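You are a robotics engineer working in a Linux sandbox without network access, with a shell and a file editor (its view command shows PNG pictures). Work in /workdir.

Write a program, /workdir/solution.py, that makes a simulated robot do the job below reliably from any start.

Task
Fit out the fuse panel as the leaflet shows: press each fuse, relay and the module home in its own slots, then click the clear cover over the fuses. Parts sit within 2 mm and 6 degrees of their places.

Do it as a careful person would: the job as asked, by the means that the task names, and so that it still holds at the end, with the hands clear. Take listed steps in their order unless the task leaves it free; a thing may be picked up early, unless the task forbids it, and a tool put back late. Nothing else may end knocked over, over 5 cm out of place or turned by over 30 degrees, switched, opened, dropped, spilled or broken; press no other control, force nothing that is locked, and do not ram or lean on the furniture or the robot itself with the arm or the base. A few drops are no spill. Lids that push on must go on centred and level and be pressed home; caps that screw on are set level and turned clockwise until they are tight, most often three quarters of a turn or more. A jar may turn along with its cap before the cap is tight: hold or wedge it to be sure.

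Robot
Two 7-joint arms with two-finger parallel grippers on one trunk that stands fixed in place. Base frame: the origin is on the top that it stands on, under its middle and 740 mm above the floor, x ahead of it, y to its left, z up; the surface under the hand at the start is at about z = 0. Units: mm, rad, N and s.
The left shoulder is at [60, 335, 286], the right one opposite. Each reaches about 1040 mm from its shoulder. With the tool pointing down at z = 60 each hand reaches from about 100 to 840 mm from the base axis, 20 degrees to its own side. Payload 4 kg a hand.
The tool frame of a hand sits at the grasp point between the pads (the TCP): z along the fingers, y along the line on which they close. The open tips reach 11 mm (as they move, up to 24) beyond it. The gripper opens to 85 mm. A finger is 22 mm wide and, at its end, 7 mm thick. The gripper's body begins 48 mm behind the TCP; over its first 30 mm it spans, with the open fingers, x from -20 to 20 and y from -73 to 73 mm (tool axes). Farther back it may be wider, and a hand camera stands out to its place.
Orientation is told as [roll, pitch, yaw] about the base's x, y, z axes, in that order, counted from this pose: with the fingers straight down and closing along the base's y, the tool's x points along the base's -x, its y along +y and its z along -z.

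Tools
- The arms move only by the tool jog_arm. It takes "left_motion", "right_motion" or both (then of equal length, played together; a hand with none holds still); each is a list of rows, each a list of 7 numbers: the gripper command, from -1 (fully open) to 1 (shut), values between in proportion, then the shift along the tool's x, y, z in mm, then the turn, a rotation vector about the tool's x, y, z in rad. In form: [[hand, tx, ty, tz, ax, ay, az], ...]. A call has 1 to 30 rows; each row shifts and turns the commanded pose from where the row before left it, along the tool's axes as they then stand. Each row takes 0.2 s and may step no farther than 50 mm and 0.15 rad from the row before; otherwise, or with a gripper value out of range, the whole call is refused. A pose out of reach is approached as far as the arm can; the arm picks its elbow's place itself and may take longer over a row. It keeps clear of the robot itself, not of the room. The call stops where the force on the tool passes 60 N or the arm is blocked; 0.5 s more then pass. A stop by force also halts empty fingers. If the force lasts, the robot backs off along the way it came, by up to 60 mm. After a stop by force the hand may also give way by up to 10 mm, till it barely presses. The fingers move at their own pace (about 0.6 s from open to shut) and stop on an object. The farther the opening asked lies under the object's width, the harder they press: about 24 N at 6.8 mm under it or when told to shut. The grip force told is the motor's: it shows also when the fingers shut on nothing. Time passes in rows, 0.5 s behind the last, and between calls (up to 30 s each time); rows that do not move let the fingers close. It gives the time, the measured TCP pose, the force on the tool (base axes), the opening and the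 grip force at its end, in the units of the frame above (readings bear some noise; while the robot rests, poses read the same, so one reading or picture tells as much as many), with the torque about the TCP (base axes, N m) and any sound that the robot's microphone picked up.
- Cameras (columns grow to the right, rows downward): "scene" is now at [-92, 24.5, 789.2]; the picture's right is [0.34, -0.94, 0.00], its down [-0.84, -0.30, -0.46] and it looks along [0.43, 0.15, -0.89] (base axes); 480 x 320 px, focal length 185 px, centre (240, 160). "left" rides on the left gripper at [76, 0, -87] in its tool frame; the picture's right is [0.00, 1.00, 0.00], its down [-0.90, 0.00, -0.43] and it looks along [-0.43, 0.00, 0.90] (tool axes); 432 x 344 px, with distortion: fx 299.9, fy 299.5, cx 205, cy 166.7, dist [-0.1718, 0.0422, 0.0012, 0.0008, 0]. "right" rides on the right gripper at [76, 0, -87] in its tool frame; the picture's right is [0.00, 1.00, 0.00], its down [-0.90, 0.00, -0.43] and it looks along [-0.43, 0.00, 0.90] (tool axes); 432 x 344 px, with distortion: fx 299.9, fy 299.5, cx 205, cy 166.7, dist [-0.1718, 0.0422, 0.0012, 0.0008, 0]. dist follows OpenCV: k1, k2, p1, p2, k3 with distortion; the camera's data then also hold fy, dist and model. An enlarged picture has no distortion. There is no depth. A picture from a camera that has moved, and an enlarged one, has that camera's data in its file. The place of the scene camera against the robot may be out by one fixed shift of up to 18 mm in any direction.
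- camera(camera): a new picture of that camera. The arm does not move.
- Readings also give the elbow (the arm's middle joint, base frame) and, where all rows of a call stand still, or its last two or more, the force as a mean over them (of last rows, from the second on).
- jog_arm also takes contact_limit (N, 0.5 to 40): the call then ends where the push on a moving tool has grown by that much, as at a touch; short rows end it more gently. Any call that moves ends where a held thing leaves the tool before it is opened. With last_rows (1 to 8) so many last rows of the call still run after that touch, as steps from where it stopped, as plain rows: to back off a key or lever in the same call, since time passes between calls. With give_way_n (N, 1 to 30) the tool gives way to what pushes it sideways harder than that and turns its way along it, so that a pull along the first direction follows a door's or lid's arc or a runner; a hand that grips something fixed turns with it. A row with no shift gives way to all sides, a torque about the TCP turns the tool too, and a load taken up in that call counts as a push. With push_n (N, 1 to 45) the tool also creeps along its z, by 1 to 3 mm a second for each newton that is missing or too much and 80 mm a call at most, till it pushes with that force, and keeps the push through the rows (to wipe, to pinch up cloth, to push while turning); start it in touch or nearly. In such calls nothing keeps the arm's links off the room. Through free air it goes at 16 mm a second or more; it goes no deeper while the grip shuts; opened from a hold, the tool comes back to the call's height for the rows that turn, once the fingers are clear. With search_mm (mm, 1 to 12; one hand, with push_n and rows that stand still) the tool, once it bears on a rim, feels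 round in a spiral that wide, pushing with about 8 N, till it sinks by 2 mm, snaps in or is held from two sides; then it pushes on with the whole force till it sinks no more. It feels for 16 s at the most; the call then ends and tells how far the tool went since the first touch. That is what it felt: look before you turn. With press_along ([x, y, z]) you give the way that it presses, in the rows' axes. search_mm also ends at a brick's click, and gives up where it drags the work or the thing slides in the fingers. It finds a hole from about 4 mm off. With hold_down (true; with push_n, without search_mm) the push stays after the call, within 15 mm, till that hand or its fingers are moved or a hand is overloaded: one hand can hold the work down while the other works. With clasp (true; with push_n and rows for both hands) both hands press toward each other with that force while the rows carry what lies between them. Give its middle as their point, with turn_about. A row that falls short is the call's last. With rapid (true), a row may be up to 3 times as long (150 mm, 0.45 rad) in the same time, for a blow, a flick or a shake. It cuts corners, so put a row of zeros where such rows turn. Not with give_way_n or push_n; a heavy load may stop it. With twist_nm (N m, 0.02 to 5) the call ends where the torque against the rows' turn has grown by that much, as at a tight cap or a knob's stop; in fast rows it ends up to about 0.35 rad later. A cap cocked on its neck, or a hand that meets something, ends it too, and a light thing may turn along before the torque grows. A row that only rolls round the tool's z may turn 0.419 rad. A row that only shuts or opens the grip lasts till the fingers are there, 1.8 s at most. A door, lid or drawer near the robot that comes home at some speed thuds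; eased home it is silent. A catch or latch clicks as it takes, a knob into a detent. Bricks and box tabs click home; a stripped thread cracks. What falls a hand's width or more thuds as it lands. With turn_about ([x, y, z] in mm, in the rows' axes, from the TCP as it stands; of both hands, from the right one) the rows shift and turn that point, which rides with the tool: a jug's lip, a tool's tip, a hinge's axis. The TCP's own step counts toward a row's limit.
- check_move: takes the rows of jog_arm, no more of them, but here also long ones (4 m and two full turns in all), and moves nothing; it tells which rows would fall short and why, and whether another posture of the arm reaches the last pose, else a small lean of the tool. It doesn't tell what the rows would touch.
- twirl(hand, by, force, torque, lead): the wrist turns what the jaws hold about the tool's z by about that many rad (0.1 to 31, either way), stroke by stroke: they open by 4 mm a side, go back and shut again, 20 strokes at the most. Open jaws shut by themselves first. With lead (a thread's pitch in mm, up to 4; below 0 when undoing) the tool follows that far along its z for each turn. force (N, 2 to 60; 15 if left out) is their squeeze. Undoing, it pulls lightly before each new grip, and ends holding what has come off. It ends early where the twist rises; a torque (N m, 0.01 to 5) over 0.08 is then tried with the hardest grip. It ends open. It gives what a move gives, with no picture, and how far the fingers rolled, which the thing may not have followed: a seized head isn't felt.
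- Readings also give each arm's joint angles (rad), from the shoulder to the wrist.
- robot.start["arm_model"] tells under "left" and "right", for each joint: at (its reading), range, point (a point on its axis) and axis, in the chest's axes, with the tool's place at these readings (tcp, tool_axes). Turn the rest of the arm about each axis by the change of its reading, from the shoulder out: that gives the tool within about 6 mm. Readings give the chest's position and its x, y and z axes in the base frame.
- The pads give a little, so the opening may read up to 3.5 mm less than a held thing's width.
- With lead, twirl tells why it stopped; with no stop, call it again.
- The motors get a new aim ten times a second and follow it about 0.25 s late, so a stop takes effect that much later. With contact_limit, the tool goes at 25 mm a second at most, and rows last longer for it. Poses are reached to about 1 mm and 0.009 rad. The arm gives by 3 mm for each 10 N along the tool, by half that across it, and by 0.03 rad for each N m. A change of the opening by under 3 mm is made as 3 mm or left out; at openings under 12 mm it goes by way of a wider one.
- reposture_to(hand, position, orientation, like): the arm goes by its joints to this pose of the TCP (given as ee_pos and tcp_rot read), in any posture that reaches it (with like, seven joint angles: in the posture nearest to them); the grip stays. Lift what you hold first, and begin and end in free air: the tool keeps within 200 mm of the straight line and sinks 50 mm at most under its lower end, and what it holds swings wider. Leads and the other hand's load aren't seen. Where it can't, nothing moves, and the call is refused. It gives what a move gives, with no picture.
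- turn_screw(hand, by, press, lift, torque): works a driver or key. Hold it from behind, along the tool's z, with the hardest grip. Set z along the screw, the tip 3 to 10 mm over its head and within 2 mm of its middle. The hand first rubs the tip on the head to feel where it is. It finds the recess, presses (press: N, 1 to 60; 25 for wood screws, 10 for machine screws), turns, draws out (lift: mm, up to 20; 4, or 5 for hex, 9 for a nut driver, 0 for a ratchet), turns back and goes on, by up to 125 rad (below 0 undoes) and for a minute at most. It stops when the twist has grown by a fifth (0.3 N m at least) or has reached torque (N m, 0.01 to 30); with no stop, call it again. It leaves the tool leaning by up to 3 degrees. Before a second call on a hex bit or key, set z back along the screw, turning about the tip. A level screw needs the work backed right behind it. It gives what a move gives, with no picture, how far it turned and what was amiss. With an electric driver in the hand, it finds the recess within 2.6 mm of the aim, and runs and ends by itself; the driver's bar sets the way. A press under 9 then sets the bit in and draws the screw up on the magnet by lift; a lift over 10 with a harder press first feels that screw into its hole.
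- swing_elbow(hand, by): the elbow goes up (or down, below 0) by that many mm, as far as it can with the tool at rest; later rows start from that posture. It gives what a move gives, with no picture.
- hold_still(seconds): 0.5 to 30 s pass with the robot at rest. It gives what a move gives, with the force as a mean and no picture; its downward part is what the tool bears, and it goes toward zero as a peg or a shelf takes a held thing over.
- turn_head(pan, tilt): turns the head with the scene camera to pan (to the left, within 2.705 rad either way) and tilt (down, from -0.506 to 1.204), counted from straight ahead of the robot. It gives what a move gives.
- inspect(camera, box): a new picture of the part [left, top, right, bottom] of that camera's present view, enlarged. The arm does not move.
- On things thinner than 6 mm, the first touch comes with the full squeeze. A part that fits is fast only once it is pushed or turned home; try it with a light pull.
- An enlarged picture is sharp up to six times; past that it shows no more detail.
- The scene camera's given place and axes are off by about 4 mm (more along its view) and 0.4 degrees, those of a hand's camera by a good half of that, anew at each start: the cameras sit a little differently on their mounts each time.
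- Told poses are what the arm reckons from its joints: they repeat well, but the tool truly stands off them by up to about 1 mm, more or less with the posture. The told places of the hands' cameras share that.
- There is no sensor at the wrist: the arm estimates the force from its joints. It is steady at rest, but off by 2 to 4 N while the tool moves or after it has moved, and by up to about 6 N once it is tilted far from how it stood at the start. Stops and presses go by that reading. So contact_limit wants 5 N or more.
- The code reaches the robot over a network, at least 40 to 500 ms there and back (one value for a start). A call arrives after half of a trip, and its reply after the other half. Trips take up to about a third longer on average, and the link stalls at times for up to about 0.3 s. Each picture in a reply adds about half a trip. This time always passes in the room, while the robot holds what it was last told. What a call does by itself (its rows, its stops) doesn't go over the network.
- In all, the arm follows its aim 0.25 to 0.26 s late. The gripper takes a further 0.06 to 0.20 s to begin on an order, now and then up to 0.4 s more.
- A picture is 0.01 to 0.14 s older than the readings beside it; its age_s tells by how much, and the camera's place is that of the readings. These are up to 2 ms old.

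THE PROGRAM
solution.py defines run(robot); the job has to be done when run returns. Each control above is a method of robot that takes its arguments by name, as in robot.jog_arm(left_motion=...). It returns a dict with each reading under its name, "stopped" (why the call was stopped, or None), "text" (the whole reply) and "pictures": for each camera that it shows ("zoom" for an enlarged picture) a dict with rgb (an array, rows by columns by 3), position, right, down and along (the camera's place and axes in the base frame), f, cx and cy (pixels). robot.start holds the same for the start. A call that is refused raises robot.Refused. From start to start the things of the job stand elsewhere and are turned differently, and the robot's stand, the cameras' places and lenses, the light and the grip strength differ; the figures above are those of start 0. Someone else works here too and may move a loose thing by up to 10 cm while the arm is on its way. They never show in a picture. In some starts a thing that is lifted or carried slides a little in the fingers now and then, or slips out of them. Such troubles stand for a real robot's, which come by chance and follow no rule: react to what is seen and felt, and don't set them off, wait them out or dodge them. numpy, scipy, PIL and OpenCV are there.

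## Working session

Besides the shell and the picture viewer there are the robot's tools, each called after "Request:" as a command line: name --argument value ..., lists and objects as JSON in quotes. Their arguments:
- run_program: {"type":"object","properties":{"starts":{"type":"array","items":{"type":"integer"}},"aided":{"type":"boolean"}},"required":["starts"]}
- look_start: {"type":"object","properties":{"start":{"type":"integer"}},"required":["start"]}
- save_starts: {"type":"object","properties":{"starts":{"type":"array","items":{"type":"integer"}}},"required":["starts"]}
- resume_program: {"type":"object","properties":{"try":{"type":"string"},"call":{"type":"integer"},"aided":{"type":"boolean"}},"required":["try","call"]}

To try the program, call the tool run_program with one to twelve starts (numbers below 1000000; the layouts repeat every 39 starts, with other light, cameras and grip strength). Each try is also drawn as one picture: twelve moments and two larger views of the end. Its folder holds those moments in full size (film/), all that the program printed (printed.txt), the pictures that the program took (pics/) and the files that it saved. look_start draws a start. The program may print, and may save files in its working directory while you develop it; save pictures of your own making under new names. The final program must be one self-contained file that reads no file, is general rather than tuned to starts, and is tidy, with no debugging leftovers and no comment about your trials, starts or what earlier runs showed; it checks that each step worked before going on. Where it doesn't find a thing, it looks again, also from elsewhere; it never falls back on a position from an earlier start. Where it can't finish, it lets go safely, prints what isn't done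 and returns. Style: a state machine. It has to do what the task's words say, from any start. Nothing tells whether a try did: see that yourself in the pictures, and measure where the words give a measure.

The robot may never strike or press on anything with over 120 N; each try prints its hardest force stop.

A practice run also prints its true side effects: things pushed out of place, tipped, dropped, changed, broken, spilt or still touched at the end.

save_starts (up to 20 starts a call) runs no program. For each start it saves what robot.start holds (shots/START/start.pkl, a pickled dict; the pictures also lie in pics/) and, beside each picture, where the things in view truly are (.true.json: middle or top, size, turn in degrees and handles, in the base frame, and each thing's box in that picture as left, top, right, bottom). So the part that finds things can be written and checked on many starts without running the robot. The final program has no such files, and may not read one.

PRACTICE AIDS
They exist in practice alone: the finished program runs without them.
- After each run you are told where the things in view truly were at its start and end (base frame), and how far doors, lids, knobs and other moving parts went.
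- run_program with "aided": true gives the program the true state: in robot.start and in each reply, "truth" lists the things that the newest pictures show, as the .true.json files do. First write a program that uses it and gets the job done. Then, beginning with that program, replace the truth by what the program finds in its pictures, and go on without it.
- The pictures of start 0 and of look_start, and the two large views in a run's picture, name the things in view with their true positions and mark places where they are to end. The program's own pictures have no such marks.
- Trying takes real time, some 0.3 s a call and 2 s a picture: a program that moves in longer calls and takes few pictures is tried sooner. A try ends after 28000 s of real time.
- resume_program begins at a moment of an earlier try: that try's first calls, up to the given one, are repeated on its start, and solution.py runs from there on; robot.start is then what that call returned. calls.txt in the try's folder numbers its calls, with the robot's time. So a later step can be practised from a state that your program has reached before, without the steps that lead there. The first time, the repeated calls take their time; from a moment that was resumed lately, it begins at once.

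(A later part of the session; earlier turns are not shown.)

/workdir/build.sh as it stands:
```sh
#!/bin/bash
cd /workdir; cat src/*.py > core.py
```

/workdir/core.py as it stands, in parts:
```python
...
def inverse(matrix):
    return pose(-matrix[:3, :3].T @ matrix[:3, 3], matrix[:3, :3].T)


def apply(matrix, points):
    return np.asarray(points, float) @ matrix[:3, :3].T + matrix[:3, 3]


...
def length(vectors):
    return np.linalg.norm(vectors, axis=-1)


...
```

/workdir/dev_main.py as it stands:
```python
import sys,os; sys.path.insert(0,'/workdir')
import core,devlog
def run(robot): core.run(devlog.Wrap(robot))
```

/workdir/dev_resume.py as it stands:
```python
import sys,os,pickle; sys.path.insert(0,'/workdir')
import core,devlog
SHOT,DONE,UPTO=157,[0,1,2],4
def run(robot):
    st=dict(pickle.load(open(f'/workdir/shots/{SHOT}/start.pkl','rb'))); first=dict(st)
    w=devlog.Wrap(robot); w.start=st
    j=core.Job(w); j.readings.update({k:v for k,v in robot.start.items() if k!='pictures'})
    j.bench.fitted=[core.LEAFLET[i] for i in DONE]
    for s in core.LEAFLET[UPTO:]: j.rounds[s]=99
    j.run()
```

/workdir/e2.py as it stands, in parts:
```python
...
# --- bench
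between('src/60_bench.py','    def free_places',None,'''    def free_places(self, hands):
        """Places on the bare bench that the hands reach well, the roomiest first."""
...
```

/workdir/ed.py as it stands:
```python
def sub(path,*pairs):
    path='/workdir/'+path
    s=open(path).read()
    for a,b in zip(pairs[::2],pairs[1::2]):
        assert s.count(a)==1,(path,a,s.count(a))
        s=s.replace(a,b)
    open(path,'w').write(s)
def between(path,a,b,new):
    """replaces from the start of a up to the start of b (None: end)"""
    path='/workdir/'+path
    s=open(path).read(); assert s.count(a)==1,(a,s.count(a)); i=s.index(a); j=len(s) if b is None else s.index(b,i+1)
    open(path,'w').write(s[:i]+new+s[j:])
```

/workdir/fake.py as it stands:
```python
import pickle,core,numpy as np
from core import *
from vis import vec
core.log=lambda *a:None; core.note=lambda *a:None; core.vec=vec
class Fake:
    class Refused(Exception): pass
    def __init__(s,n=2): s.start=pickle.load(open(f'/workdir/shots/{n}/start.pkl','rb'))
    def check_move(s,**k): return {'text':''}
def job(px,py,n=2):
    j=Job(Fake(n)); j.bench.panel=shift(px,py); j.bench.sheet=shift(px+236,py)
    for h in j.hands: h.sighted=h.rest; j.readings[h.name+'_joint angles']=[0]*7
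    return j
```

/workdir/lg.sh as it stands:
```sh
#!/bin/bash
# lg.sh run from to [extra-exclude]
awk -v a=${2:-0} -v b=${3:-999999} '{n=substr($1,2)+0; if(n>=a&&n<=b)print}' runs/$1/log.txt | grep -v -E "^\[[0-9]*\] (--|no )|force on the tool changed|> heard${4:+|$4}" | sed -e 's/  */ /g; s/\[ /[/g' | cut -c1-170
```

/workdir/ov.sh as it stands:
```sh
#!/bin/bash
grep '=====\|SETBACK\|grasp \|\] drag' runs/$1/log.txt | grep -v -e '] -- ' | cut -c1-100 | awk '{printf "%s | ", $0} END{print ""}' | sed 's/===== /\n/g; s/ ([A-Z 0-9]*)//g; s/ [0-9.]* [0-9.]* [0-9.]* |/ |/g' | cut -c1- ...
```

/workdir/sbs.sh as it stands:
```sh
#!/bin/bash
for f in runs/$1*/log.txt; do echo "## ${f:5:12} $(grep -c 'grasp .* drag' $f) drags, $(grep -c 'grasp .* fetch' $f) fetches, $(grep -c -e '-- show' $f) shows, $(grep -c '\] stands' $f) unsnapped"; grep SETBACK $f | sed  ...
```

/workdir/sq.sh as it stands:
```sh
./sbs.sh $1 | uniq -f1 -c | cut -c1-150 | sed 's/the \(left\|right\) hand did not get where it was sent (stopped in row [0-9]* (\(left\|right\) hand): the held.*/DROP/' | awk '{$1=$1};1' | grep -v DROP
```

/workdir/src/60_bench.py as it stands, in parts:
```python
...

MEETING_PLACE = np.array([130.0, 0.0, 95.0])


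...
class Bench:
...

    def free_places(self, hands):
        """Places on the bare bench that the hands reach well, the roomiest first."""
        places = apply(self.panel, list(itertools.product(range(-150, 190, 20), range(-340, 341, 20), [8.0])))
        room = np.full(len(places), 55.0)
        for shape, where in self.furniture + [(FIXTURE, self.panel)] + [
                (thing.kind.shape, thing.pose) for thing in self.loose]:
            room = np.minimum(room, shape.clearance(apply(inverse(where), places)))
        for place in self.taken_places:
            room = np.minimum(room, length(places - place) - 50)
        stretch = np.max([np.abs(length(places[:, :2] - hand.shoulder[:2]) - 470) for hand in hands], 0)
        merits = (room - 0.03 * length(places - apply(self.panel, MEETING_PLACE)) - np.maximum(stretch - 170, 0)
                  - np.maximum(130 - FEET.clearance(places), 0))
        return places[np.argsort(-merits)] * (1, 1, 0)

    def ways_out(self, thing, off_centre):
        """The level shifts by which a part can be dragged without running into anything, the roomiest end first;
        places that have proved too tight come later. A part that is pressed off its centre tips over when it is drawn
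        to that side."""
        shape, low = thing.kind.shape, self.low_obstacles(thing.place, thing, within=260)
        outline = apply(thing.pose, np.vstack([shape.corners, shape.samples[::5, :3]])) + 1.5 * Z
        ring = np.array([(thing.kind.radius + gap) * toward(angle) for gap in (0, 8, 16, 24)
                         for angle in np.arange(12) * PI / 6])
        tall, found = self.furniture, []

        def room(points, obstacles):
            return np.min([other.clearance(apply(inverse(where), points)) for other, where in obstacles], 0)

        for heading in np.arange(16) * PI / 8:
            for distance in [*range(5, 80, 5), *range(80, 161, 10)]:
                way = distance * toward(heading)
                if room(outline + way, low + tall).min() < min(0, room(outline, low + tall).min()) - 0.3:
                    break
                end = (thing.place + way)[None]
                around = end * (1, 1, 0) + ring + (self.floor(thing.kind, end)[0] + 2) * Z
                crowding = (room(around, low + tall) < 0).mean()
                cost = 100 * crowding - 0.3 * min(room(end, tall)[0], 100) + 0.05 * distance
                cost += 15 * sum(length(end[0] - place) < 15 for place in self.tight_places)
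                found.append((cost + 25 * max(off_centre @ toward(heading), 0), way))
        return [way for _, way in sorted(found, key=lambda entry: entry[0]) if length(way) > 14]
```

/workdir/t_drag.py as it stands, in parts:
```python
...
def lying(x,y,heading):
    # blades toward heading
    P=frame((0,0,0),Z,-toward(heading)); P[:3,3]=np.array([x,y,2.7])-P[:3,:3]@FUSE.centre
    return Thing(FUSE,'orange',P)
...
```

```bash
cd /workdir && python - <<'E'
from ed import *
sub('src/60_bench.py',
'''MEETING_PLACE = np.array([130.0, 0.0, 95.0])
''','''# In the panel's frame: where the hands meet, the bench's near edge (x) and its left end (y).
MEETING_PLACE = np.array([130.0, 0.0, 95.0])
NEAR_EDGE, LEFT_END = -320.0, 585.0
EDGE_MARGIN = 150.0
''',
'''    def free_places(self, hands):
''','''    def overstep(self, place):
        """How far a place lies out in the margin along the bench's edges."""
        x, y, _ = apply(inverse(self.panel), place)
        return max(EDGE_MARGIN - min(x - NEAR_EDGE, LEFT_END - y), 0)

    def free_places(self, hands):
''',
'''        """The level shifts by which a part can be dragged without running into anything, the roomiest end first;
        places that have proved too tight come later. A part that is pressed off its centre tips over when it is drawn
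        to that side."""
''','''        """The level shifts by which a part can be dragged without running into anything or nearing the bench's edge,
        the roomiest end first; places that have proved too tight come later. A part that is pressed off its centre
        tips over when it is drawn to that side."""
''',
'''                if room(outline + way, low + tall).min() < min(0, room(outline, low + tall).min()) - 0.3:
                    break
                end = (thing.place + way)[None]
''','''                end = (thing.place + way)[None]
                if (room(outline + way, low + tall).min() < min(0, room(outline, low + tall).min()) - 0.3
                        or self.overstep(end[0]) > self.overstep(thing.place) + 2):
                    break
''',
'''                cost += 15 * sum(length(end[0] - place) < 15 for place in self.tight_places)
''','''                cost += 15 * sum(length(end[0] - place) < 15 for place in self.tight_places)
                cost += 0.3 * self.overstep(end[0])
''')
E
./build.sh; python t_drag.py | grep -v fetch | grep -v offer | awk '/ways/{n=0} {if(n++<4)print}'
python - <<'E'
from t_drag import *
for px,py,x,y in((274,138,68,236),(274,138,144,314),(274,338,152,344),(274,338,174,302),(224,88,30,130),(224,-212,100,300),(274,438,123,693),(274,338,86,515)):
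    j=job(px,py); t=lying(x,y,.3); j.bench.loose=[t]
    print((px,py),(x,y),[tuple((t.place+w)[:2].round()) for w in j.bench.ways_out(t,np.zeros(3))[:3]])
E
```

```text
(109, 233) ways 161 0.11 [array([ 15.3, -37. ,   0. ]), array([ 28.3, -28.3,   0. ]), array([ -0., -40.,   0.])]
    9.17 right drag [ 0.  0. -1.] [0. 0. 0.] (0, array([ 15.3, -37. ,   0. ])) 7
    9.17 right drag [ 0.  0. -1.] [0. 0. 0.] (0, array([ 15.3, -37. ,   0. ])) 19
    9.17 right drag [ 0.  0. -1.] [0. 0. 0.] (0, array([ 15.3, -37. ,   0. ])) 4
(37, 243) ways 147 0.1 [array([ 70.7, -70.7,   0. ]), array([ 77.8, -77.8,   0. ]), array([101.6, -42.1,   0. ])]
    9.5 right drag [ 0.2  0.4 -0.9] [0.  0.  2.2] (116, array([15.,  0.,  0.])) 4
    9.51 right drag [-0.2  0.4 -0.9] [0.  0.  2.2] (0, array([ 70.7, -70.7,   0. ])) 11
    9.55 right drag [ 0.4  0.2 -0.9] [0.  0.  2.2] (2, array([101.6, -42.1,   0. ])) 12
(-29, 213) ways 183 0.11 [array([138.6, -57.4,   0. ]), array([147.8, -61.2,   0. ]), array([129.3, -53.6,   0. ])]
(-44, 220) ways 186 0.11 [array([147.8, -61.2,   0. ]), array([138.6, -57.4,   0. ]), array([129.3, -53.6,   0. ])]
(274, 138) (68, 236) [(np.float64(110.0), np.float64(194.0)), (np.float64(114.0), np.float64(190.0)), (np.float64(117.0), np.float64(187.0))]
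(274, 138) (144, 314) [(np.float64(182.0), np.float64(406.0)), (np.float64(186.0), np.float64(416.0)), (np.float64(144.0), np.float64(204.0))]
(274, 338) (152, 344) [(np.float64(152.0), np.float64(444.0)), (np.float64(152.0), np.float64(454.0)), (np.float64(152.0), np.float64(464.0))]
(274, 338) (174, 302) [(np.float64(174.0), np.float64(222.0)), (np.float64(174.0), np.float64(212.0)), (np.float64(174.0), np.float64(202.0))]
(224, 88) (30, 130) [(np.float64(58.0), np.float64(141.0)), (np.float64(62.0), np.float64(143.0)), (np.float64(55.0), np.float64(155.0))]
(224, -212) (100, 300) [(np.float64(138.0), np.float64(208.0)), (np.float64(142.0), np.float64(198.0)), (np.float64(178.0), np.float64(222.0))]
(274, 438) (123, 693) [(np.float64(138.0), np.float64(693.0)), (np.float64(137.0), np.float64(699.0)), (np.float64(134.0), np.float64(704.0))]
(274, 338) (86, 515) [(np.float64(106.0), np.float64(515.0)), (np.float64(104.0), np.float64(523.0)), (np.float64(104.0), np.float64(507.0))]
```

```bash
cd /workdir && cp dev_main.py solution.py
```

```text
(no output)
```

Request:
run_program --starts '[369,408,380,385,394,406,405,390,410,402]' --aided true

```text
start 369: the program ran to its end; ended at 1221 s after 938 calls; force stops 0; side effects: none; picture: runs/056_start369/film.png
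truly, at the start (base frame, mm): green fuse middle [382.0, 461.0, 2.0], turned 134.0 degrees; yellow fuse middle [461.0, 42.0, 2.0], turned -141.0 degrees; purple fuse middle [426.0, 196.0, 2.0], turned -116.0 degrees; black relay middle [378.0, 151.0, 14.0], turned 41.0 degrees; blue relay middle [440.0, 109.0, 14.0], turned 75.0 degrees; black relay middle [243.0, -194.0, 14.0], turned -159.0 degrees; ignition module middle [393.0, -173.0, 12.0], turned -66.0 degrees; fuse cover middle [444.0, 384.0, 18.0], turned 166.0 degrees; ignition holder middle [377.0, -52.0, 7.0], turned -90.0 degrees; fuse panel leaflet middle [604.0, 85.0, 133.0], turned -97.0 degrees; relay holder middle [264.0, -62.0, 7.0], turned -90.0 degrees; input shaft middle [442.0, -325.0, 59.0], turned -90.0 degrees; red banded input gear middle [312.0, -252.0, 10.0], turned -90.0 degrees; yellow banded input gear middle [357.0, -317.0, 10.0], turned -90.0 degrees; output shaft middle [442.0, -379.0, 59.0], turned -90.0 degrees; shaft block middle [442.0, -352.0, 12.0], turned -90.0 degrees
truly, at the end (base frame, mm): red fuse middle [260.0, 210.0, 32.0], turned -90.0 degrees; orange fuse middle [260.0, 183.0, 32.0], turned 90.0 degrees; green fuse middle [260.0, 156.0, 32.0], turned 90.0 degrees; yellow fuse middle [234.0, 210.0, 32.0], turned 90.0 degrees; blue fuse middle [234.0, 183.0, 32.0], turned 90.0 degrees; purple fuse middle [234.0, 156.0, 32.0], turned 90.0 degrees; black relay middle [307.0, 118.0, 30.0], turned -90.0 degrees; blue relay middle [307.0, 164.0, 30.0], turned -90.0 degrees; black relay middle [307.0, 210.0, 30.0], turned -90.0 degrees; flasher relay middle [307.0, 68.0, 34.0], turned -90.0 degrees; ignition module middle [249.0, 82.0, 39.0], turned -90.0 degrees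; fuse cover middle [245.0, 183.0, 40.0], turned -90.0 degrees; output shaft middle [442.0, -379.0, 59.0], turned -90.0 degrees; blue banded output gear middle [267.0, -707.0, 10.0], turned -90.0 degrees; large knurled nut middle [432.0, -467.0, 8.0], turned -180.0 degrees; white banded output gear middle [372.0, -717.0, 10.0], turned -90.0 degrees
The fuse panel is fitted out.

start 408: the program ran to its end; ended at 1388 s after 1011 calls; force stops 0; side effects: none; picture: runs/056_start408/film.png
truly, at the start (base frame, mm): green fuse middle [382.0, 461.0, 2.0], turned 134.0 degrees; yellow fuse middle [461.0, 41.0, 2.0], turned -141.0 degrees; purple fuse middle [426.0, 196.0, 2.0], turned -116.0 degrees; black relay middle [378.0, 151.0, 14.0], turned 41.0 degrees; blue relay middle [440.0, 109.0, 14.0], turned 75.0 degrees; black relay middle [243.0, -194.0, 14.0], turned -159.0 degrees; flasher relay middle [89.0, -20.0, 15.0], turned -17.0 degrees; ignition module middle [393.0, -173.0, 12.0], turned -66.0 degrees; fuse cover middle [444.0, 384.0, 18.0], turned 166.0 degrees; ignition holder middle [377.0, -52.0, 7.0], turned -90.0 degrees; relay holder middle [264.0, -62.0, 7.0], turned -90.0 degrees; fuse panel leaflet middle [604.0, 85.0, 133.0], turned -97.0 degrees; fuse holder middle [268.0, 333.0, 7.0], turned -90.0 degrees; red banded input gear middle [312.0, -252.0, 10.0], turned -90.0 degrees; input shaft middle [442.0, -325.0, 59.0], turned -90.0 degrees; yellow banded input gear middle [357.0, -317.0, 10.0], turned -90.0 degrees
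truly, at the end (base frame, mm): red fuse middle [260.0, 210.0, 32.0], turned -90.0 degrees; orange fuse middle [260.0, 183.0, 32.0], turned 90.0 degrees; green fuse middle [260.0, 156.0, 32.0], turned 90.0 degrees; blue fuse middle [234.0, 183.0, 32.0], turned 90.0 degrees; purple fuse middle [234.0, 156.0, 32.0], turned 90.0 degrees; black relay middle [307.0, 118.0, 30.0], turned -90.0 degrees; blue relay middle [307.0, 164.0, 30.0], turned -90.0 degrees; black relay middle [307.0, 210.0, 30.0], turned -90.0 degrees; flasher relay middle [307.0, 68.0, 34.0], turned -90.0 degrees; ignition module middle [249.0, 82.0, 39.0], turned -90.0 degrees; fuse cover middle [245.0, 183.0, 40.0], turned 90.0 degrees; output shaft middle [442.0, -379.0, 59.0], turned -90.0 degrees; blue banded output gear middle [267.0, -707.0, 10.0], turned -90.0 degrees; large knurled nut middle [432.0, -467.0, 8.0], turned 180.0 degrees; white banded output gear middle [372.0, -717.0, 10.0], turned -90.0 degrees; ball bearing middle [347.0, -397.0, 5.0], turned -90.0 degrees
The fuse panel is fitted out.

start 380: the program ran to its end; ended at 1477 s after 1039 calls; force stops 0; side effects: none; picture: runs/056_start380/film.png
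truly, at the start (base frame, mm): red fuse middle [253.0, 318.0, 5.0], turned 115.0 degrees; orange fuse middle [428.0, 679.0, 2.0], turned -152.0 degrees; green fuse middle [370.0, 700.0, 2.0], turned -13.0 degrees; yellow fuse middle [386.0, 532.0, 2.0], turned 19.0 degrees; blue fuse middle [407.0, 746.0, 2.0], turned -140.0 degrees; purple fuse middle [391.0, 397.0, 2.0], turned -144.0 degrees; black relay middle [158.0, 203.0, 14.0], turned -75.0 degrees; blue relay middle [394.0, 354.0, 14.0], turned 105.0 degrees; black relay middle [310.0, 318.0, 17.0], turned -90.0 degrees; flasher relay middle [150.0, 536.0, 15.0], turned -78.0 degrees; ignition module middle [464.0, 465.0, 12.0], turned 91.0 degrees; fuse cover middle [128.0, 648.0, 18.0], turned -97.0 degrees; input shaft middle [442.0, -25.0, 59.0], turned -90.0 degrees; output shaft middle [442.0, -79.0, 59.0], turned -90.0 degrees; fuse holder middle [268.0, 633.0, 7.0], turned -90.0 degrees; red banded input gear middle [312.0, 48.0, 10.0], turned -90.0 degrees
truly, at the end (base frame, mm): orange fuse middle [260.0, 483.0, 32.0], turned -90.0 degrees; green fuse middle [260.0, 456.0, 32.0], turned 90.0 degrees; yellow fuse middle [234.0, 510.0, 32.0], turned -90.0 degrees; blue fuse middle [234.0, 483.0, 32.0], turned -90.0 degrees; purple fuse middle [234.0, 456.0, 32.0], turned 90.0 degrees; black relay middle [307.0, 510.0, 30.0], turned -90.0 degrees; blue relay middle [307.0, 464.0, 30.0], turned -90.0 degrees; black relay middle [307.0, 418.0, 30.0], turned -89.0 degrees; flasher relay middle [307.0, 368.0, 34.0], turned -91.0 degrees; ignition module middle [249.0, 382.0, 39.0], turned -90.0 degrees; fuse cover middle [245.0, 483.0, 40.0], turned -90.0 degrees; yellow banded output gear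 middle [272.0, -512.0, 10.0], turned -90.0 degrees; fuse holder middle [268.0, 633.0, 7.0], turned -90.0 degrees; white banded output gear middle [372.0, -417.0, 10.0], turned -90.0 degrees; blue banded output gear middle [267.0, -407.0, 10.0], turned -90.0 degrees; bearing plate middle [462.0, -436.0, 6.0], turned -90.0 degrees
The fuse panel is fitted out.

start 385: the program ran to its end; ended at 1647 s after 1147 calls; force stops 0; side effects: none; picture: runs/056_start385/film.png
truly, at the start (base frame, mm): orange fuse middle [431.0, 480.0, 2.0], turned 133.0 degrees; green fuse middle [204.0, 431.0, 7.0], turned -171.0 degrees; yellow fuse middle [399.0, 687.0, 2.0], turned -136.0 degrees; blue fuse middle [365.0, 639.0, 2.0], turned 104.0 degrees; purple fuse middle [203.0, 548.0, 5.0], turned -8.0 degrees; black relay middle [430.0, 153.0, 14.0], turned -96.0 degrees; black relay middle [368.0, 453.0, 14.0], turned 170.0 degrees; flasher relay middle [459.0, 268.0, 15.0], turned 122.0 degrees; ignition module middle [420.0, 354.0, 12.0], turned 69.0 degrees; fuse cover middle [483.0, 624.0, 18.0], turned -95.0 degrees; input shaft middle [442.0, -25.0, 59.0], turned -90.0 degrees; output shaft middle [442.0, -79.0, 59.0], turned -90.0 degrees; yellow banded input gear middle [357.0, -17.0, 10.0], turned -90.0 degrees; shaft block middle [442.0, -52.0, 12.0], turned -90.0 degrees; red banded input gear middle [312.0, 48.0, 10.0], turned -90.0 degrees; ball bearing middle [347.0, -97.0, 5.0], turned -90.0 degrees
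truly, at the end (base frame, mm): orange fuse middle [260.0, 483.0, 32.0], turned -90.0 degrees; green fuse middle [260.0, 456.0, 32.0], turned 90.0 degrees; yellow fuse middle [234.0, 510.0, 32.0], turned -90.0 degrees; blue fuse middle [234.0, 483.0, 32.0], turned -90.0 degrees; purple fuse middle [234.0, 456.0, 32.0], turned 90.0 degrees; black relay middle [307.0, 510.0, 30.0], turned -90.0 degrees; blue relay middle [307.0, 464.0, 30.0], turned -90.0 degrees; black relay middle [307.0, 418.0, 30.0], turned -90.0 degrees; flasher relay middle [307.0, 368.0, 34.0], turned -89.0 degrees; ignition module middle [249.0, 382.0, 39.0], turned -90.0 degrees; fuse cover middle [245.0, 483.0, 40.0], turned -90.0 degrees; yellow banded output gear middle [272.0, -512.0, 10.0], turned -90.0 degrees; fuse holder middle [268.0, 633.0, 7.0], turned -90.0 degrees; white banded output gear middle [372.0, -417.0, 10.0], turned -90.0 degrees; blue banded output gear middle [267.0, -407.0, 10.0], turned -90.0 degrees; bearing plate middle [462.0, -436.0, 6.0], turned -90.0 degrees
The fuse panel is fitted out.

start 394: the program ran to its end; ended at 1535 s after 954 calls; force stops 0; side effects: none; picture: runs/056_start394/film.png
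truly, at the start (base frame, mm): red fuse middle [358.0, 293.0, 2.0], turned -28.0 degrees; green fuse middle [250.0, 204.0, 6.0], turned -128.0 degrees; black relay middle [84.0, -39.0, 14.0], turned 50.0 degrees; blue relay middle [327.0, -190.0, 14.0], turned -87.0 degrees; black relay middle [55.0, -142.0, 14.0], turned 51.0 degrees; flasher relay middle [401.0, 3.0, 15.0], turned -115.0 degrees; ignition module middle [317.0, 77.0, 12.0], turned 85.0 degrees; fuse cover middle [350.0, 193.0, 18.0], turned 73.0 degrees; ignition holder middle [327.0, -102.0, 7.0], turned -90.0 degrees; relay holder middle [214.0, -112.0, 7.0], turned -90.0 degrees; fuse panel leaflet middle [552.0, 135.0, 133.0], turned -88.0 degrees; input shaft middle [392.0, -375.0, 59.0], turned -90.0 degrees; red banded input gear middle [262.0, -302.0, 10.0], turned -90.0 degrees; fuse holder middle [218.0, 283.0, 7.0], turned -90.0 degrees
truly, at the end (base frame, mm): red fuse middle [210.0, 160.0, 32.0], turned 90.0 degrees; orange fuse middle [210.0, 133.0, 32.0], turned 90.0 degrees; blue fuse middle [184.0, 133.0, 32.0], turned -90.0 degrees; black relay middle [257.0, 68.0, 30.0], turned -90.0 degrees; blue relay middle [257.0, 114.0, 30.0], turned -90.0 degrees; black relay middle [257.0, 160.0, 30.0], turned -90.0 degrees; flasher relay middle [257.0, 18.0, 34.0], turned -90.0 degrees; ignition module middle [199.0, 32.0, 39.0], turned -90.0 degrees; fuse cover middle [195.0, 133.0, 40.0], turned 90.0 degrees; output shaft middle [392.0, -429.0, 59.0], turned -90.0 degrees; large knurled nut middle [382.0, -517.0, 8.0], turned 180.0 degrees; input shaft middle [392.0, -375.0, 59.0], turned -90.0 degrees; ball bearing middle [297.0, -447.0, 5.0], turned -90.0 degrees; ball bearing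 middle [222.0, -447.0, 5.0], turned -90.0 degrees; gearbox leaflet middle [580.0, -592.0, 133.0], turned -90.0 degrees; shaft block middle [392.0, -402.0, 12.0], turned -90.0 degrees
The fuse panel is fitted out.

start 406: the program ran to its end; ended at 1581 s after 930 calls; force stops 0; side effects: none; picture: runs/056_start406/film.png
truly, at the start (base frame, mm): red fuse middle [302.0, 130.0, 8.0], turned 16.0 degrees; orange fuse middle [498.0, 261.0, 2.0], turned -117.0 degrees; blue fuse middle [381.0, 304.0, 2.0], turned -137.0 degrees; purple fuse middle [363.0, 423.0, 2.0], turned -26.0 degrees; black relay middle [466.0, 174.0, 14.0], turned -88.0 degrees; blue relay middle [455.0, 106.0, 14.0], turned 74.0 degrees; black relay middle [95.0, 102.0, 14.0], turned 77.0 degrees; flasher relay middle [470.0, 319.0, 15.0], turned -54.0 degrees; ignition module middle [387.0, 250.0, 12.0], turned -175.0 degrees; ignition holder middle [377.0, 48.0, 7.0], turned -90.0 degrees; relay holder middle [264.0, 38.0, 7.0], turned -90.0 degrees; fuse panel leaflet middle [622.0, 195.0, 133.0], turned -92.0 degrees; red banded input gear middle [312.0, -152.0, 10.0], turned -90.0 degrees; fuse holder middle [268.0, 433.0, 7.0], turned -90.0 degrees; input shaft middle [442.0, -225.0, 59.0], turned -90.0 degrees; yellow banded input gear middle [357.0, -217.0, 10.0], turned -90.0 degrees
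truly, at the end (base frame, mm): orange fuse middle [260.0, 283.0, 32.0], turned 90.0 degrees; green fuse middle [260.0, 256.0, 32.0], turned 90.0 degrees; blue fuse middle [234.0, 283.0, 32.0], turned -90.0 degrees; purple fuse middle [234.0, 256.0, 32.0], turned 90.0 degrees; black relay middle [307.0, 218.0, 30.0], turned -90.0 degrees; blue relay middle [307.0, 264.0, 30.0], turned -90.0 degrees; black relay middle [307.0, 310.0, 30.0], turned -90.0 degrees; flasher relay middle [307.0, 168.0, 34.0], turned -90.0 degrees; ignition module middle [249.0, 182.0, 39.0], turned -90.0 degrees; fuse cover middle [245.0, 283.0, 40.0], turned 90.0 degrees; blue banded output gear middle [267.0, -607.0, 10.0], turned -90.0 degrees; white banded output gear middle [372.0, -617.0, 10.0], turned -90.0 degrees; fuse holder middle [268.0, 433.0, 7.0], turned -90.0 degrees; yellow banded output gear middle [272.0, -712.0, 10.0], turned -90.0 degrees; bearing plate middle [462.0, -636.0, 6.0], turned -90.0 degrees; large knurled nut middle [432.0, -367.0, 8.0], turned 180.0 degrees
The fuse panel is fitted out.

start 405: the program ran to its end; ended at 1160 s after 868 calls; force stops 0; side effects: none; picture: runs/056_start405/film.png
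truly, at the start (base frame, mm): purple fuse middle [362.0, 392.0, 2.0], turned 87.0 degrees; black relay middle [368.0, -141.0, 14.0], turned 24.0 degrees; blue relay middle [473.0, 0.0, 14.0], turned 162.0 degrees; black relay middle [79.0, -75.0, 14.0], turned -92.0 degrees; flasher relay middle [474.0, -80.0, 15.0], turned -39.0 degrees; ignition module middle [456.0, 122.0, 12.0], turned -114.0 degrees; fuse cover middle [424.0, 257.0, 18.0], turned 178.0 degrees; ignition holder middle [377.0, -52.0, 7.0], turned -90.0 degrees; relay holder middle [264.0, -62.0, 7.0], turned -90.0 degrees; fuse holder middle [268.0, 333.0, 7.0], turned -90.0 degrees; fuse panel leaflet middle [634.0, 195.0, 133.0], turned -89.0 degrees; red banded input gear middle [312.0, -252.0, 10.0], turned -90.0 degrees; input shaft middle [442.0, -325.0, 59.0], turned -90.0 degrees; yellow banded input gear middle [357.0, -317.0, 10.0], turned -90.0 degrees
truly, at the end (base frame, mm): red fuse middle [260.0, 210.0, 32.0], turned 90.0 degrees; orange fuse middle [260.0, 183.0, 32.0], turned 90.0 degrees; purple fuse middle [234.0, 156.0, 32.0], turned 90.0 degrees; black relay middle [307.0, 210.0, 30.0], turned -91.0 degrees; blue relay middle [307.0, 164.0, 30.0], turned -90.0 degrees; black relay middle [307.0, 118.0, 30.0], turned -89.0 degrees; flasher relay middle [307.0, 68.0, 34.0], turned -91.0 degrees; ignition module middle [249.0, 82.0, 39.0], turned -90.0 degrees; fuse cover middle [245.0, 183.0, 40.0], turned -90.0 degrees; output shaft middle [442.0, -379.0, 59.0], turned -90.0 degrees; blue banded output gear middle [267.0, -707.0, 10.0], turned -90.0 degrees; large knurled nut middle [432.0, -467.0, 8.0], turned 180.0 degrees; white banded output gear middle [372.0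, -717.0, 10.0], turned -90.0 degrees; ball bearing middle [347.0, -397.0, 5.0], turned -90.0 degrees; ball bearing middle [272.0, -397.0, 5.0], turned -90.0 degrees; input shaft middle [442.0, -325.0, 59.0], turned -90.0 degrees
The fuse panel is fitted out.

start 390: the program ran to its end; ended at 1061 s after 742 calls; force stops 0; side effects: none; picture: runs/056_start390/film.png
truly, at the start (base frame, mm): red fuse middle [446.0, 232.0, 2.0], turned -110.0 degrees; orange fuse middle [389.0, 449.0, 2.0], turned 73.0 degrees; yellow fuse middle [423.0, 109.0, 2.0], turned 114.0 degrees; black relay middle [415.0, 49.0, 14.0], turned -55.0 degrees; blue relay middle [318.0, -171.0, 14.0], turned -49.0 degrees; black relay middle [177.0, 62.0, 14.0], turned -139.0 degrees; flasher relay middle [450.0, 175.0, 15.0], turned -73.0 degrees; ignition module middle [449.0, -54.0, 12.0], turned -87.0 degrees; fuse cover middle [375.0, 315.0, 18.0], turned -84.0 degrees; ignition holder middle [377.0, -52.0, 7.0], turned -90.0 degrees; relay holder middle [264.0, -62.0, 7.0], turned -90.0 degrees; fuse panel leaflet middle [599.0, 131.0, 133.0], turned -88.0 degrees; fuse holder middle [268.0, 333.0, 7.0], turned -90.0 degrees; red banded input gear middle [312.0, -252.0, 10.0], turned -90.0 degrees; input shaft middle [442.0, -325.0, 59.0], turned -90.0 degrees
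truly, at the end (base frame, mm): red fuse middle [260.0, 210.0, 32.0], turned 90.0 degrees; orange fuse middle [260.0, 183.0, 32.0], turned 90.0 degrees; yellow fuse middle [234.0, 210.0, 32.0], turned 90.0 degrees; blue fuse middle [234.0, 183.0, 32.0], turned 90.0 degrees; black relay middle [307.0, 210.0, 30.0], turned -90.0 degrees; blue relay middle [307.0, 164.0, 30.0], turned -90.0 degrees; black relay middle [307.0, 118.0, 30.0], turned -90.0 degrees; flasher relay middle [307.0, 68.0, 34.0], turned -91.0 degrees; ignition module middle [249.0, 82.0, 39.0], turned -90.0 degrees; fuse cover middle [245.0, 183.0, 40.0], turned 90.0 degrees; output shaft middle [442.0, -379.0, 59.0], turned -90.0 degrees; blue banded output gear middle [267.0, -707.0, 10.0], turned -90.0 degrees; large knurled nut middle [432.0, -467.0, 8.0], turned 180.0 degrees; white banded output gear middle [372.0, -717.0, 10.0], turned -90.0 degrees; ball bearing middle [347.0, -397.0, 5.0], turned -90.0 degrees; ball bearing middle [272.0, -397.0, 5.0], turned -90.0 degrees
The fuse panel is fitted out.

start 410: the program ran to its end; ended at 1859 s after 1327 calls; force stops 0; side effects: none; picture: runs/056_start410/film.png
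truly, at the start (base frame, mm): red fuse middle [363.0, 463.0, 2.0], turned -100.0 degrees; green fuse middle [271.0, 250.0, 6.0], turned -80.0 degrees; blue fuse middle [363.0, 95.0, 2.0], turned 122.0 degrees; purple fuse middle [320.0, 424.0, 2.0], turned 80.0 degrees; black relay middle [246.0, -166.0, 14.0], turned 8.0 degrees; blue relay middle [333.0, -195.0, 14.0], turned 2.0 degrees; black relay middle [406.0, 25.0, 14.0], turned 156.0 degrees; flasher relay middle [445.0, 154.0, 15.0], turned -108.0 degrees; ignition module middle [444.0, -39.0, 12.0], turned -93.0 degrees; fuse cover middle [424.0, 258.0, 18.0], turned -89.0 degrees; ignition holder middle [377.0, -52.0, 7.0], turned -90.0 degrees; relay holder middle [264.0, -62.0, 7.0], turned -90.0 degrees; fuse panel leaflet middle [593.0, 170.0, 133.0], turned -89.0 degrees; red banded input gear middle [312.0, -252.0, 10.0], turned -90.0 degrees; red scrap tray middle [265.0, 855.0, 13.0], turned -90.0 degrees; fuse holder middle [268.0, 333.0, 7.0], turned -90.0 degrees
truly, at the end (base frame, mm): red fuse middle [260.0, 210.0, 32.0], turned 90.0 degrees; orange fuse middle [260.0, 183.0, 32.0], turned 90.0 degrees; purple fuse middle [234.0, 156.0, 32.0], turned 90.0 degrees; black relay middle [307.0, 118.0, 30.0], turned -90.0 degrees; blue relay middle [307.0, 164.0, 30.0], turned -90.0 degrees; black relay middle [307.0, 210.0, 30.0], turned -90.0 degrees; flasher relay middle [307.0, 68.0, 34.0], turned -90.0 degrees; ignition module middle [249.0, 82.0, 39.0], turned -90.0 degrees; fuse cover middle [245.0, 183.0, 40.0], turned 90.0 degrees; output shaft middle [442.0, -379.0, 59.0], turned -90.0 degrees; blue banded output gear middle [267.0, -707.0, 10.0], turned -90.0 degrees; large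 knurled nut middle [432.0, -467.0, 8.0], turned 180.0 degrees; white banded output gear middle [372.0, -717.0, 10.0], turned -90.0 degrees; ball bearing middle [347.0, -397.0, 5.0], turned -90.0 degrees; ball bearing middle [272.0, -397.0, 5.0], turned -90.0 degrees; input shaft middle [442.0, -325.0, 59.0], turned -90.0 degrees
The fuse panel is fitted out.

start 402: the program ran to its end; ended at 1192 s after 755 calls; force stops 0; side effects: none; picture: runs/056_start402/film.png
truly, at the start (base frame, mm): red fuse middle [360.0, 403.0, 2.0], turned -168.0 degrees; purple fuse middle [324.0, 288.0, 2.0], turned 171.0 degrees; black relay middle [360.0, 103.0, 14.0], turned 163.0 degrees; blue relay middle [65.0, -102.0, 14.0], turned -110.0 degrees; black relay middle [129.0, -108.0, 14.0], turned 1.0 degrees; flasher relay middle [314.0, 195.0, 15.0], turned -25.0 degrees; ignition module middle [396.0, 179.0, 12.0], turned 132.0 degrees; fuse panel leaflet middle [545.0, 110.0, 133.0], turned -89.0 degrees; ignition holder middle [327.0, -2.0, 7.0], turned -90.0 degrees; relay holder middle [214.0, -12.0, 7.0], turned -90.0 degrees; input shaft middle [392.0, -275.0, 59.0], turned -90.0 degrees; red banded input gear middle [262.0, -202.0, 10.0], turned -90.0 degrees; fuse holder middle [218.0, 383.0, 7.0], turned -90.0 degrees
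truly, at the end (base frame, mm): red fuse middle [210.0, 260.0, 32.0], turned 90.0 degrees; orange fuse middle [210.0, 233.0, 32.0], turned 90.0 degrees; blue fuse middle [184.0, 233.0, 32.0], turned 90.0 degrees; purple fuse middle [184.0, 206.0, 32.0], turned 90.0 degrees; black relay middle [257.0, 168.0, 30.0], turned -90.0 degrees; blue relay middle [257.0, 214.0, 30.0], turned -90.0 degrees; black relay middle [257.0, 260.0, 30.0], turned -90.0 degrees; flasher relay middle [257.0, 118.0, 34.0], turned -90.0 degrees; ignition module middle [199.0, 132.0, 39.0], turned -90.0 degrees; fuse cover middle [195.0, 233.0, 40.0], turned 90.0 degrees; white banded output gear middle [322.0, -667.0, 10.0], turned -90.0 degrees; blue banded output gear middle [217.0, -657.0, 10.0], turned -90.0 degrees; bearing plate middle [412.0, -686.0, 6.0], turned -90.0 degrees; large knurled nut middle [382.0, -417.0, 8.0], turned 180.0 degrees; output shaft middle [392.0, -329.0, 59.0], turned -90.0 degrees; gearbox leaflet middle [581.0, -492.0, 133.0], turned -90.0 degrees
The fuse panel is fitted out.
```

```bash
cd /workdir; for s in 369 410 385 408; do echo "## $s"; ./sq.sh 056_start$s | cut -c1-260; done; grep -h "\] drag" runs/056_start369/log.txt
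```

```text
## 369
1 ## 056_start369 3 drags, 3 fetches, 1 shows, 0 unsnapped
1 [680] black relay pick the part is no longer there
## 410
1 ## 056_start410 8 drags, 3 fetches, 1 shows, 0 unsnapped
2 [285] orange fuse hand_over the part in the fingers has another colour
## 385
1 ## 056_start385 9 drags, 13 fetches, 4 shows, 0 unsnapped
1 [89] red fuse pick the part did not come up with the hand
1 [357] green fuse pick the part is no longer there
1 [955] ignition module pick the part did not come up with the hand
## 408
1 ## 056_start408 1 drags, 5 fetches, 1 shows, 0 unsnapped
2 [501] blue fuse pick the part is no longer there
[786] drag [60.  0.  0.]
[800] drag [60.  0.  0.]
[814] drag [50.  0.  0.]
```

```bash
cd /workdir && ./ov.sh 056_start369 | head -5; echo; ./lg.sh 056_start410 200 480 "panel|pads|own|push|meet|taken|touch|pressed|off " | cut -c1-130 | head -70
```

```text
[79] 
red fuse | [80] grasp right offer 1 | [126] 
orange fuse | [289] grasp right fetch 7.17 | [314] 
orange fuse | [315] grasp right offer 1 | [361] 
green fuse | [362] grasp left offer 1 | [408] 

[214] FOUND fuse orange [60. 0.08 255. ] p=0.12 [155. 244. 3.] #53 s=0.67 k=0.88 [151.11 239.63 2.41 -39.37 80.49 42.53]
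[217] unreached 320 [145.28 230.2 94.34 -78.95 158.99 3.05]
[218] unreached 215 [152.63 239.9 94.34 -159.42 -79.17 -3.82]
[219] unreached 320 [152.63 239.9 94.34 -159.42 -79.17 -3.82]
[220] unreached 320 [152.63 239.9 94.34 -78.95 158.99 3.05]
[221] grasp right fetch 6.27 18.3 30.3 0.48
[225] above #54 s=0.81 k=0.82 [1.42 -0.7 -0.07 -0.74 1.52 -0.32]
[230] width 19.0 [0.4 1.4 1.2] 39.9 [0.34 -0.54 -0.68] [1.6 0.82 0.16 1.7 0.16 0.35 -0.72]
[242] ===== orange fuse (DIAL 5)
[268] FOUND fuse orange [23.17 0.88 147.5 ] p=0.05 [175. 301. 3.] #69 s=0.78 k=0.87 [172.33 294.8 3.72 -52.12 75.55 52.98]
[271] FOUND fuse orange [58.6 0.17 255. ] p=0.10 [145. 138. 3.] #72 s=0.84 k=0.92 [143.88 131.66 2.91 -61.77 75.34 62.21]
[273] grasp right offer 1 18.3 30.3 0.4
[276] above #74 s=0.82 k=0.89 [0.33 -0.06 -0.17 0.19 -3.23 -1.15]
[281] width 18.4 [0.7 -1.6 2.5] 39.9 [-0.4 0.13 -0.64] [1.68 0.76 0.45 1.85 -0.55 0.6 -2.64]
[285] held right yellow [48.98 0.75 131. ] #75 s=0.84 k=0.84 [-1.32 -0. -0.93 -0. -0.48 -0. ]
[285] SETBACK orange fuse (DIAL 5) hand_over the part in the fingers has another colour
[297] ===== orange fuse (DIAL 5)
[298] unreached 145 [171.99 298.3 94.37 -148.64 -100.5 -4.15]
[299] unreached 215 [171.99 298.3 94.37 -148.64 -100.5 -4.15]
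[300] unreached 320 [171.99 298.3 94.37 -148.64 -100.5 -4.15]
[301] unreached 145 [163.35 276.7 92.28 -139.06 -94.31 -25. ]
[302] unreached 215 [163.35 276.7 92.28 -139.06 -94.31 -25. ]
[303] unreached 320 [163.35 276.7 92.28 -139.06 -94.31 -25. ]
[304] unreached 145 [169.7 292.59 94.37 -148.64 -100.5 -4.15]
[305] unreached 215 [169.7 292.59 94.37 -148.64 -100.5 -4.15]
[306] unreached 320 [169.7 292.59 94.37 -148.64 -100.5 -4.15]
[307] unreached 145 [174.29 304.01 94.37 -148.64 -100.5 -4.15]
[308] unreached 215 [174.29 304.01 94.37 -148.64 -100.5 -4.15]
[309] unreached 320 [174.29 304.01 94.37 -148.64 -100.5 -4.15]
[310] unreached 215 [155.45 256.53 82.09 -127.7 -86.87 -43.44]
[311] unreached 320 [155.45 256.53 82.09 -127.7 -86.87 -43.44]
[312] unreached 145 [165.65 282.41 92.28 -139.06 -94.31 -25. ]
[313] unreached 215 [165.65 282.41 92.28 -139.06 -94.31 -25. ]
[314] unreached 320 [165.65 282.41 92.28 -139.06 -94.31 -25. ]
[315] unreached 320 [165.65 282.41 92.28 -91.2 134.48 14.55]
[316] unreached 145 [167.86 288.02 94.36 -148.64 -100.5 -4.15]
[317] unreached 215 [167.86 288.02 94.36 -148.64 -100.5 -4.15]
[318] unreached 320 [167.86 288.02 94.36 -148.64 -100.5 -4.15]
[319] unreached 145 [176.12 308.58 94.37 -148.64 -100.5 -4.15]
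[320] unreached 215 [176.12 308.58 94.37 -148.64 -100.5 -4.15]
[321] unreached 320 [176.12 308.58 94.37 -148.64 -100.5 -4.15]
[322] unreached 145 [175.03 283.99 98.56 -118.03 -118.03 -17.84]
[323] unreached 215 [175.03 283.99 98.56 -118.03 -118.03 -17.84]
[324] unreached 320 [175.03 283.99 98.56 -118.03 -118.03 -17.84]
[325] unreached 145 [166.34 286.32 98.56 -147.21 -84.99 -22.25]
[326] unreached 215 [166.34 286.32 98.56 -147.21 -84.99 -22.25]
[327] unreached 320 [166.34 286.32 98.56 -147.21 -84.99 -22.25]
[328] grasp right drag 9.3 0 0.0 0.0
[331] above #77 s=0.77 k=0.91 [0.69 -0.59 -0.59 -0.67 0.65 0.69]
[334] drag [-0. -50. 0.]
[342] ===== orange fuse (DIAL 5)
[365] FOUND fuse orange [53.68 0.15 255. ] p=0.15 [144. 138. 3.] #90 s=0.74 k=0.76 [144.3 143.37 1.48 76.98 65.05 -77.29]
[373] grasp right offer 1 18.3 30.3 0.4
[376] above #96 s=0.84 k=0.88 [0.95 1.12 0.96 -0.54 -0.97 0.97]
[381] width 18.4 [0.9 0.1 2.5] 39.9 [-0.13 0.01 -0.56] [1.25 0.81 -0.22 1.69 0.25 0.69 -0.2 ]
[385] held right yellow [48.89 0.77 140. ] #97 s=0.84 k=0.82 [-0.79 0.01 -0.6 0.01 -1.96 0. ]
[385] SETBACK orange fuse (DIAL 5) hand_over the part in the fingers has another colour
[397] FOUND fuse yellow [52.11 0.79 144. ] p=0.54 [425. -162. 3.] #98 s=0.87 k=0.92 [430.94 -159.32 4. 111.38 25.06 -115.72]
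[398] ===== orange fuse (DIAL 5)
```

Request:
save_starts --starts '[369]'

```text
shots/369: start.pkl, pics/000_scene.true.json, pics/000_right.true.json, pics/000_left.true.json
```

```bash
cd /workdir && sed 's/^SHOT,DONE,UPTO=.*/SHOT,DONE,UPTO=369,[0],2/' dev_resume.py > solution.py && cat solution.py | head -4
```

```text
import sys,os,pickle; sys.path.insert(0,'/workdir')
import core,devlog
SHOT,DONE,UPTO=369,[0],2
def run(robot):
```

Request:
resume_program --try "055_start369" --call 316 --aided true

```text
start 369: the program ran to its end; ended at 1138 s after 679 calls; force stops 0; side effects: none; picture: runs/058_start369/film.png
truly, at the start (base frame, mm): green fuse middle [382.0, 461.0, 2.0], turned 134.0 degrees; yellow fuse middle [461.0, 42.0, 2.0], turned -141.0 degrees; purple fuse middle [426.0, 196.0, 2.0], turned -116.0 degrees; black relay middle [378.0, 151.0, 14.0], turned 41.0 degrees; blue relay middle [440.0, 109.0, 14.0], turned 75.0 degrees; black relay middle [243.0, -194.0, 14.0], turned -159.0 degrees; ignition module middle [393.0, -173.0, 12.0], turned -66.0 degrees; fuse cover middle [444.0, 384.0, 18.0], turned 166.0 degrees; ignition holder middle [377.0, -52.0, 7.0], turned -90.0 degrees; fuse panel leaflet middle [604.0, 85.0, 133.0], turned -97.0 degrees; relay holder middle [264.0, -62.0, 7.0], turned -90.0 degrees; input shaft middle [442.0, -325.0, 59.0], turned -90.0 degrees; red banded input gear middle [312.0, -252.0, 10.0], turned -90.0 degrees; yellow banded input gear middle [357.0, -317.0, 10.0], turned -90.0 degrees; output shaft middle [442.0, -379.0, 59.0], turned -90.0 degrees; shaft block middle [442.0, -352.0, 12.0], turned -90.0 degrees
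truly, at the end (base frame, mm): red fuse middle [260.0, 210.0, 32.0], turned 90.0 degrees; orange fuse middle [260.0, 183.0, 32.0], turned 90.0 degrees; green fuse middle [382.0, 461.0, 2.0], turned 134.0 degrees; yellow fuse middle [461.0, 42.0, 2.0], turned -141.0 degrees; purple fuse middle [426.0, 196.0, 2.0], turned -116.0 degrees; black relay middle [378.0, 151.0, 14.0], turned 41.0 degrees; blue relay middle [440.0, 109.0, 14.0], turned 75.0 degrees; black relay middle [243.0, -194.0, 14.0], turned -159.0 degrees; ignition module middle [393.0, -173.0, 12.0], turned -66.0 degrees; fuse cover middle [444.0, 384.0, 18.0], turned 166.0 degrees; output shaft middle [442.0, -379.0, 59.0], turned -90.0 degrees; blue banded output gear middle [267.0, -707.0, 10.0], turned -90.0 degrees; large knurled nut middle [432.0, -467.0, 8.0], turned -180.0 degrees; white banded output gear middle [372.0, -717.0, 10.0], turned -90.0 degrees; ball bearing middle [347.0, -397.0, 5.0], turned -90.0 degrees; ball bearing middle [272.0, -397.0, 5.0], turned -90.0 degrees
Not done: green fuse (MAIN 30), yellow fuse (FAN 20), blue fuse (IGN 15), purple fuse (TAIL 3), black relay (START), blue relay (BEAM), black relay (HORN), ignition module, flasher relay, fuse cover
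```

Request:
resume_program --try "055_start369" --call 372 --aided true

```text
start 369: the program ran to its end; ended at 625 s after 157 calls; force stops 0; side effects: none; picture: runs/059_start369/film.png
truly, at the start (base frame, mm): green fuse middle [382.0, 461.0, 2.0], turned 134.0 degrees; yellow fuse middle [461.0, 42.0, 2.0], turned -141.0 degrees; purple fuse middle [426.0, 196.0, 2.0], turned -116.0 degrees; black relay middle [378.0, 151.0, 14.0], turned 41.0 degrees; blue relay middle [440.0, 109.0, 14.0], turned 75.0 degrees; black relay middle [243.0, -194.0, 14.0], turned -159.0 degrees; ignition module middle [393.0, -173.0, 12.0], turned -66.0 degrees; fuse cover middle [444.0, 384.0, 18.0], turned 166.0 degrees; ignition holder middle [377.0, -52.0, 7.0], turned -90.0 degrees; fuse panel leaflet middle [604.0, 85.0, 133.0], turned -97.0 degrees; relay holder middle [264.0, -62.0, 7.0], turned -90.0 degrees; input shaft middle [442.0, -325.0, 59.0], turned -90.0 degrees; red banded input gear middle [312.0, -252.0, 10.0], turned -90.0 degrees; yellow banded input gear middle [357.0, -317.0, 10.0], turned -90.0 degrees; output shaft middle [442.0, -379.0, 59.0], turned -90.0 degrees; shaft block middle [442.0, -352.0, 12.0], turned -90.0 degrees
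truly, at the end (base frame, mm): red fuse middle [260.0, 210.0, 32.0], turned 90.0 degrees; orange fuse middle [260.0, 183.0, 32.0], turned 90.0 degrees; green fuse middle [382.0, 461.0, 2.0], turned 134.0 degrees; blue fuse middle [172.0, 308.0, 2.0], turned -112.0 degrees; purple fuse middle [426.0, 196.0, 2.0], turned -116.0 degrees; black relay middle [378.0, 151.0, 14.0], turned 41.0 degrees; blue relay middle [440.0, 109.0, 14.0], turned 75.0 degrees; black relay middle [243.0, -194.0, 14.0], turned -159.0 degrees; ignition module middle [393.0, -173.0, 12.0], turned -66.0 degrees; fuse cover middle [444.0, 384.0, 18.0], turned 166.0 degrees; output shaft middle [442.0, -379.0, 59.0], turned -90.0 degrees; blue banded output gear middle [267.0, -707.0, 10.0], turned -90.0 degrees; large knurled nut middle [432.0, -467.0, 8.0], turned -180.0 degrees; white banded output gear middle [372.0, -717.0, 10.0], turned -90.0 degrees; ball bearing middle [272.0, -397.0, 5.0], turned -90.0 degrees; ball bearing middle [347.0, -397.0, 5.0], turned -90.0 degrees
Not done: green fuse (MAIN 30), yellow fuse (FAN 20), blue fuse (IGN 15), purple fuse (TAIL 3), black relay (START), blue relay (BEAM), black relay (HORN), ignition module, flasher relay, fuse cover
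```

```bash
cd /workdir && for r in 058_start369 059_start369; do echo "## $r"; grep -E "=====|SETBACK|\] grasp|\] drag|FOUND fuse (orange|yellow|red)|no fuse.*\[ ?-?[0-9]?[0-9]\. +2[0-9][0-9]\.|\] -- (seek|survey|look_round)" runs/$r/log.txt | sed 's/  */ /g' | cut -c1-120 | head -50; done
```

```text
## 058_start369
[23] -- survey
[53] FOUND fuse yellow [ 47.31 0.79 175.5 ] p=0.40 [458. 43. 3.] #14 s=0.86 k=0.92 [463.26 37.89 5.32 -95.35 45.64 98.44
[78] ===== orange fuse (DIAL 5)
[78] -- seek
[141] FOUND fuse orange [ 35.29 0.72 235.5 ] p=0.23 [ 40. 243. 3.] #21 s=0.79 k=0.81 [ 46.82 243.52 3.95 115.6 15.04 -12
[144] grasp right drag 9.5 0 0.0 0.0
[151] drag [23.1 9.57 0. ]
[154] -- look_round
[159] ===== orange fuse (DIAL 5)
[159] -- seek
[169] FOUND fuse yellow [ 44.06 0.56 254. ] p=0.11 [ 61. 252. 3.] #23 s=0.81 k=0.88 [ 66.81 252.68 4.14 119.15 14.81 -11
[526] SETBACK orange fuse (DIAL 5) seek the part is nowhere to be seen
[528] ===== orange fuse (DIAL 5)
[528] -- seek
[613] FOUND fuse orange [ 35.59 0.63 229. ] p=0.15 [ 61. 252. 3.] #211 s=0.82 k=0.88 [ 66.59 253.4 3.68 118.66 14.77 -12
[615] grasp right drag 9.5 0 0.0 0.0
[621] drag [ 92.39 -38.27 0. ]
[625] -- look_round
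[630] FOUND fuse orange [ 31.56 0.76 229. ] p=0.58 [150. 213. 3.] #214 s=0.85 k=0.93 [ 156.16 214.96 2.18 114.14 15.37 -
[631] ===== orange fuse (DIAL 5)
[632] grasp right offer 1 18.3 30.3 0.24
## 059_start369
[22] -- survey
[27] FOUND fuse orange [ 32.67 0.78 246. ] p=0.70 [-38. 224. 3.] #4 s=0.80 k=0.82 [ -31.26 224.53 3.66 116.87 14.48 -121
[54] FOUND fuse yellow [ 46.22 0.81 183. ] p=0.43 [458. 43. 3.] #16 s=0.86 k=0.91 [463. 37.82 5.54 -95.51 45.61 98.24]
[76] ===== orange fuse (DIAL 5)
[81] grasp right fetch 5.37 18.3 30.3 0.9
[102] -- look_round
[106] FOUND fuse orange [ 31.26 0.78 214. ] p=0.72 [144. 137. 3.] #23 s=0.85 k=0.91 [145.49 144.06 4.09 75.81 62.11 -78.
[109] ===== orange fuse (DIAL 5)
[110] grasp right offer 1 18.3 30.3 0.32
```

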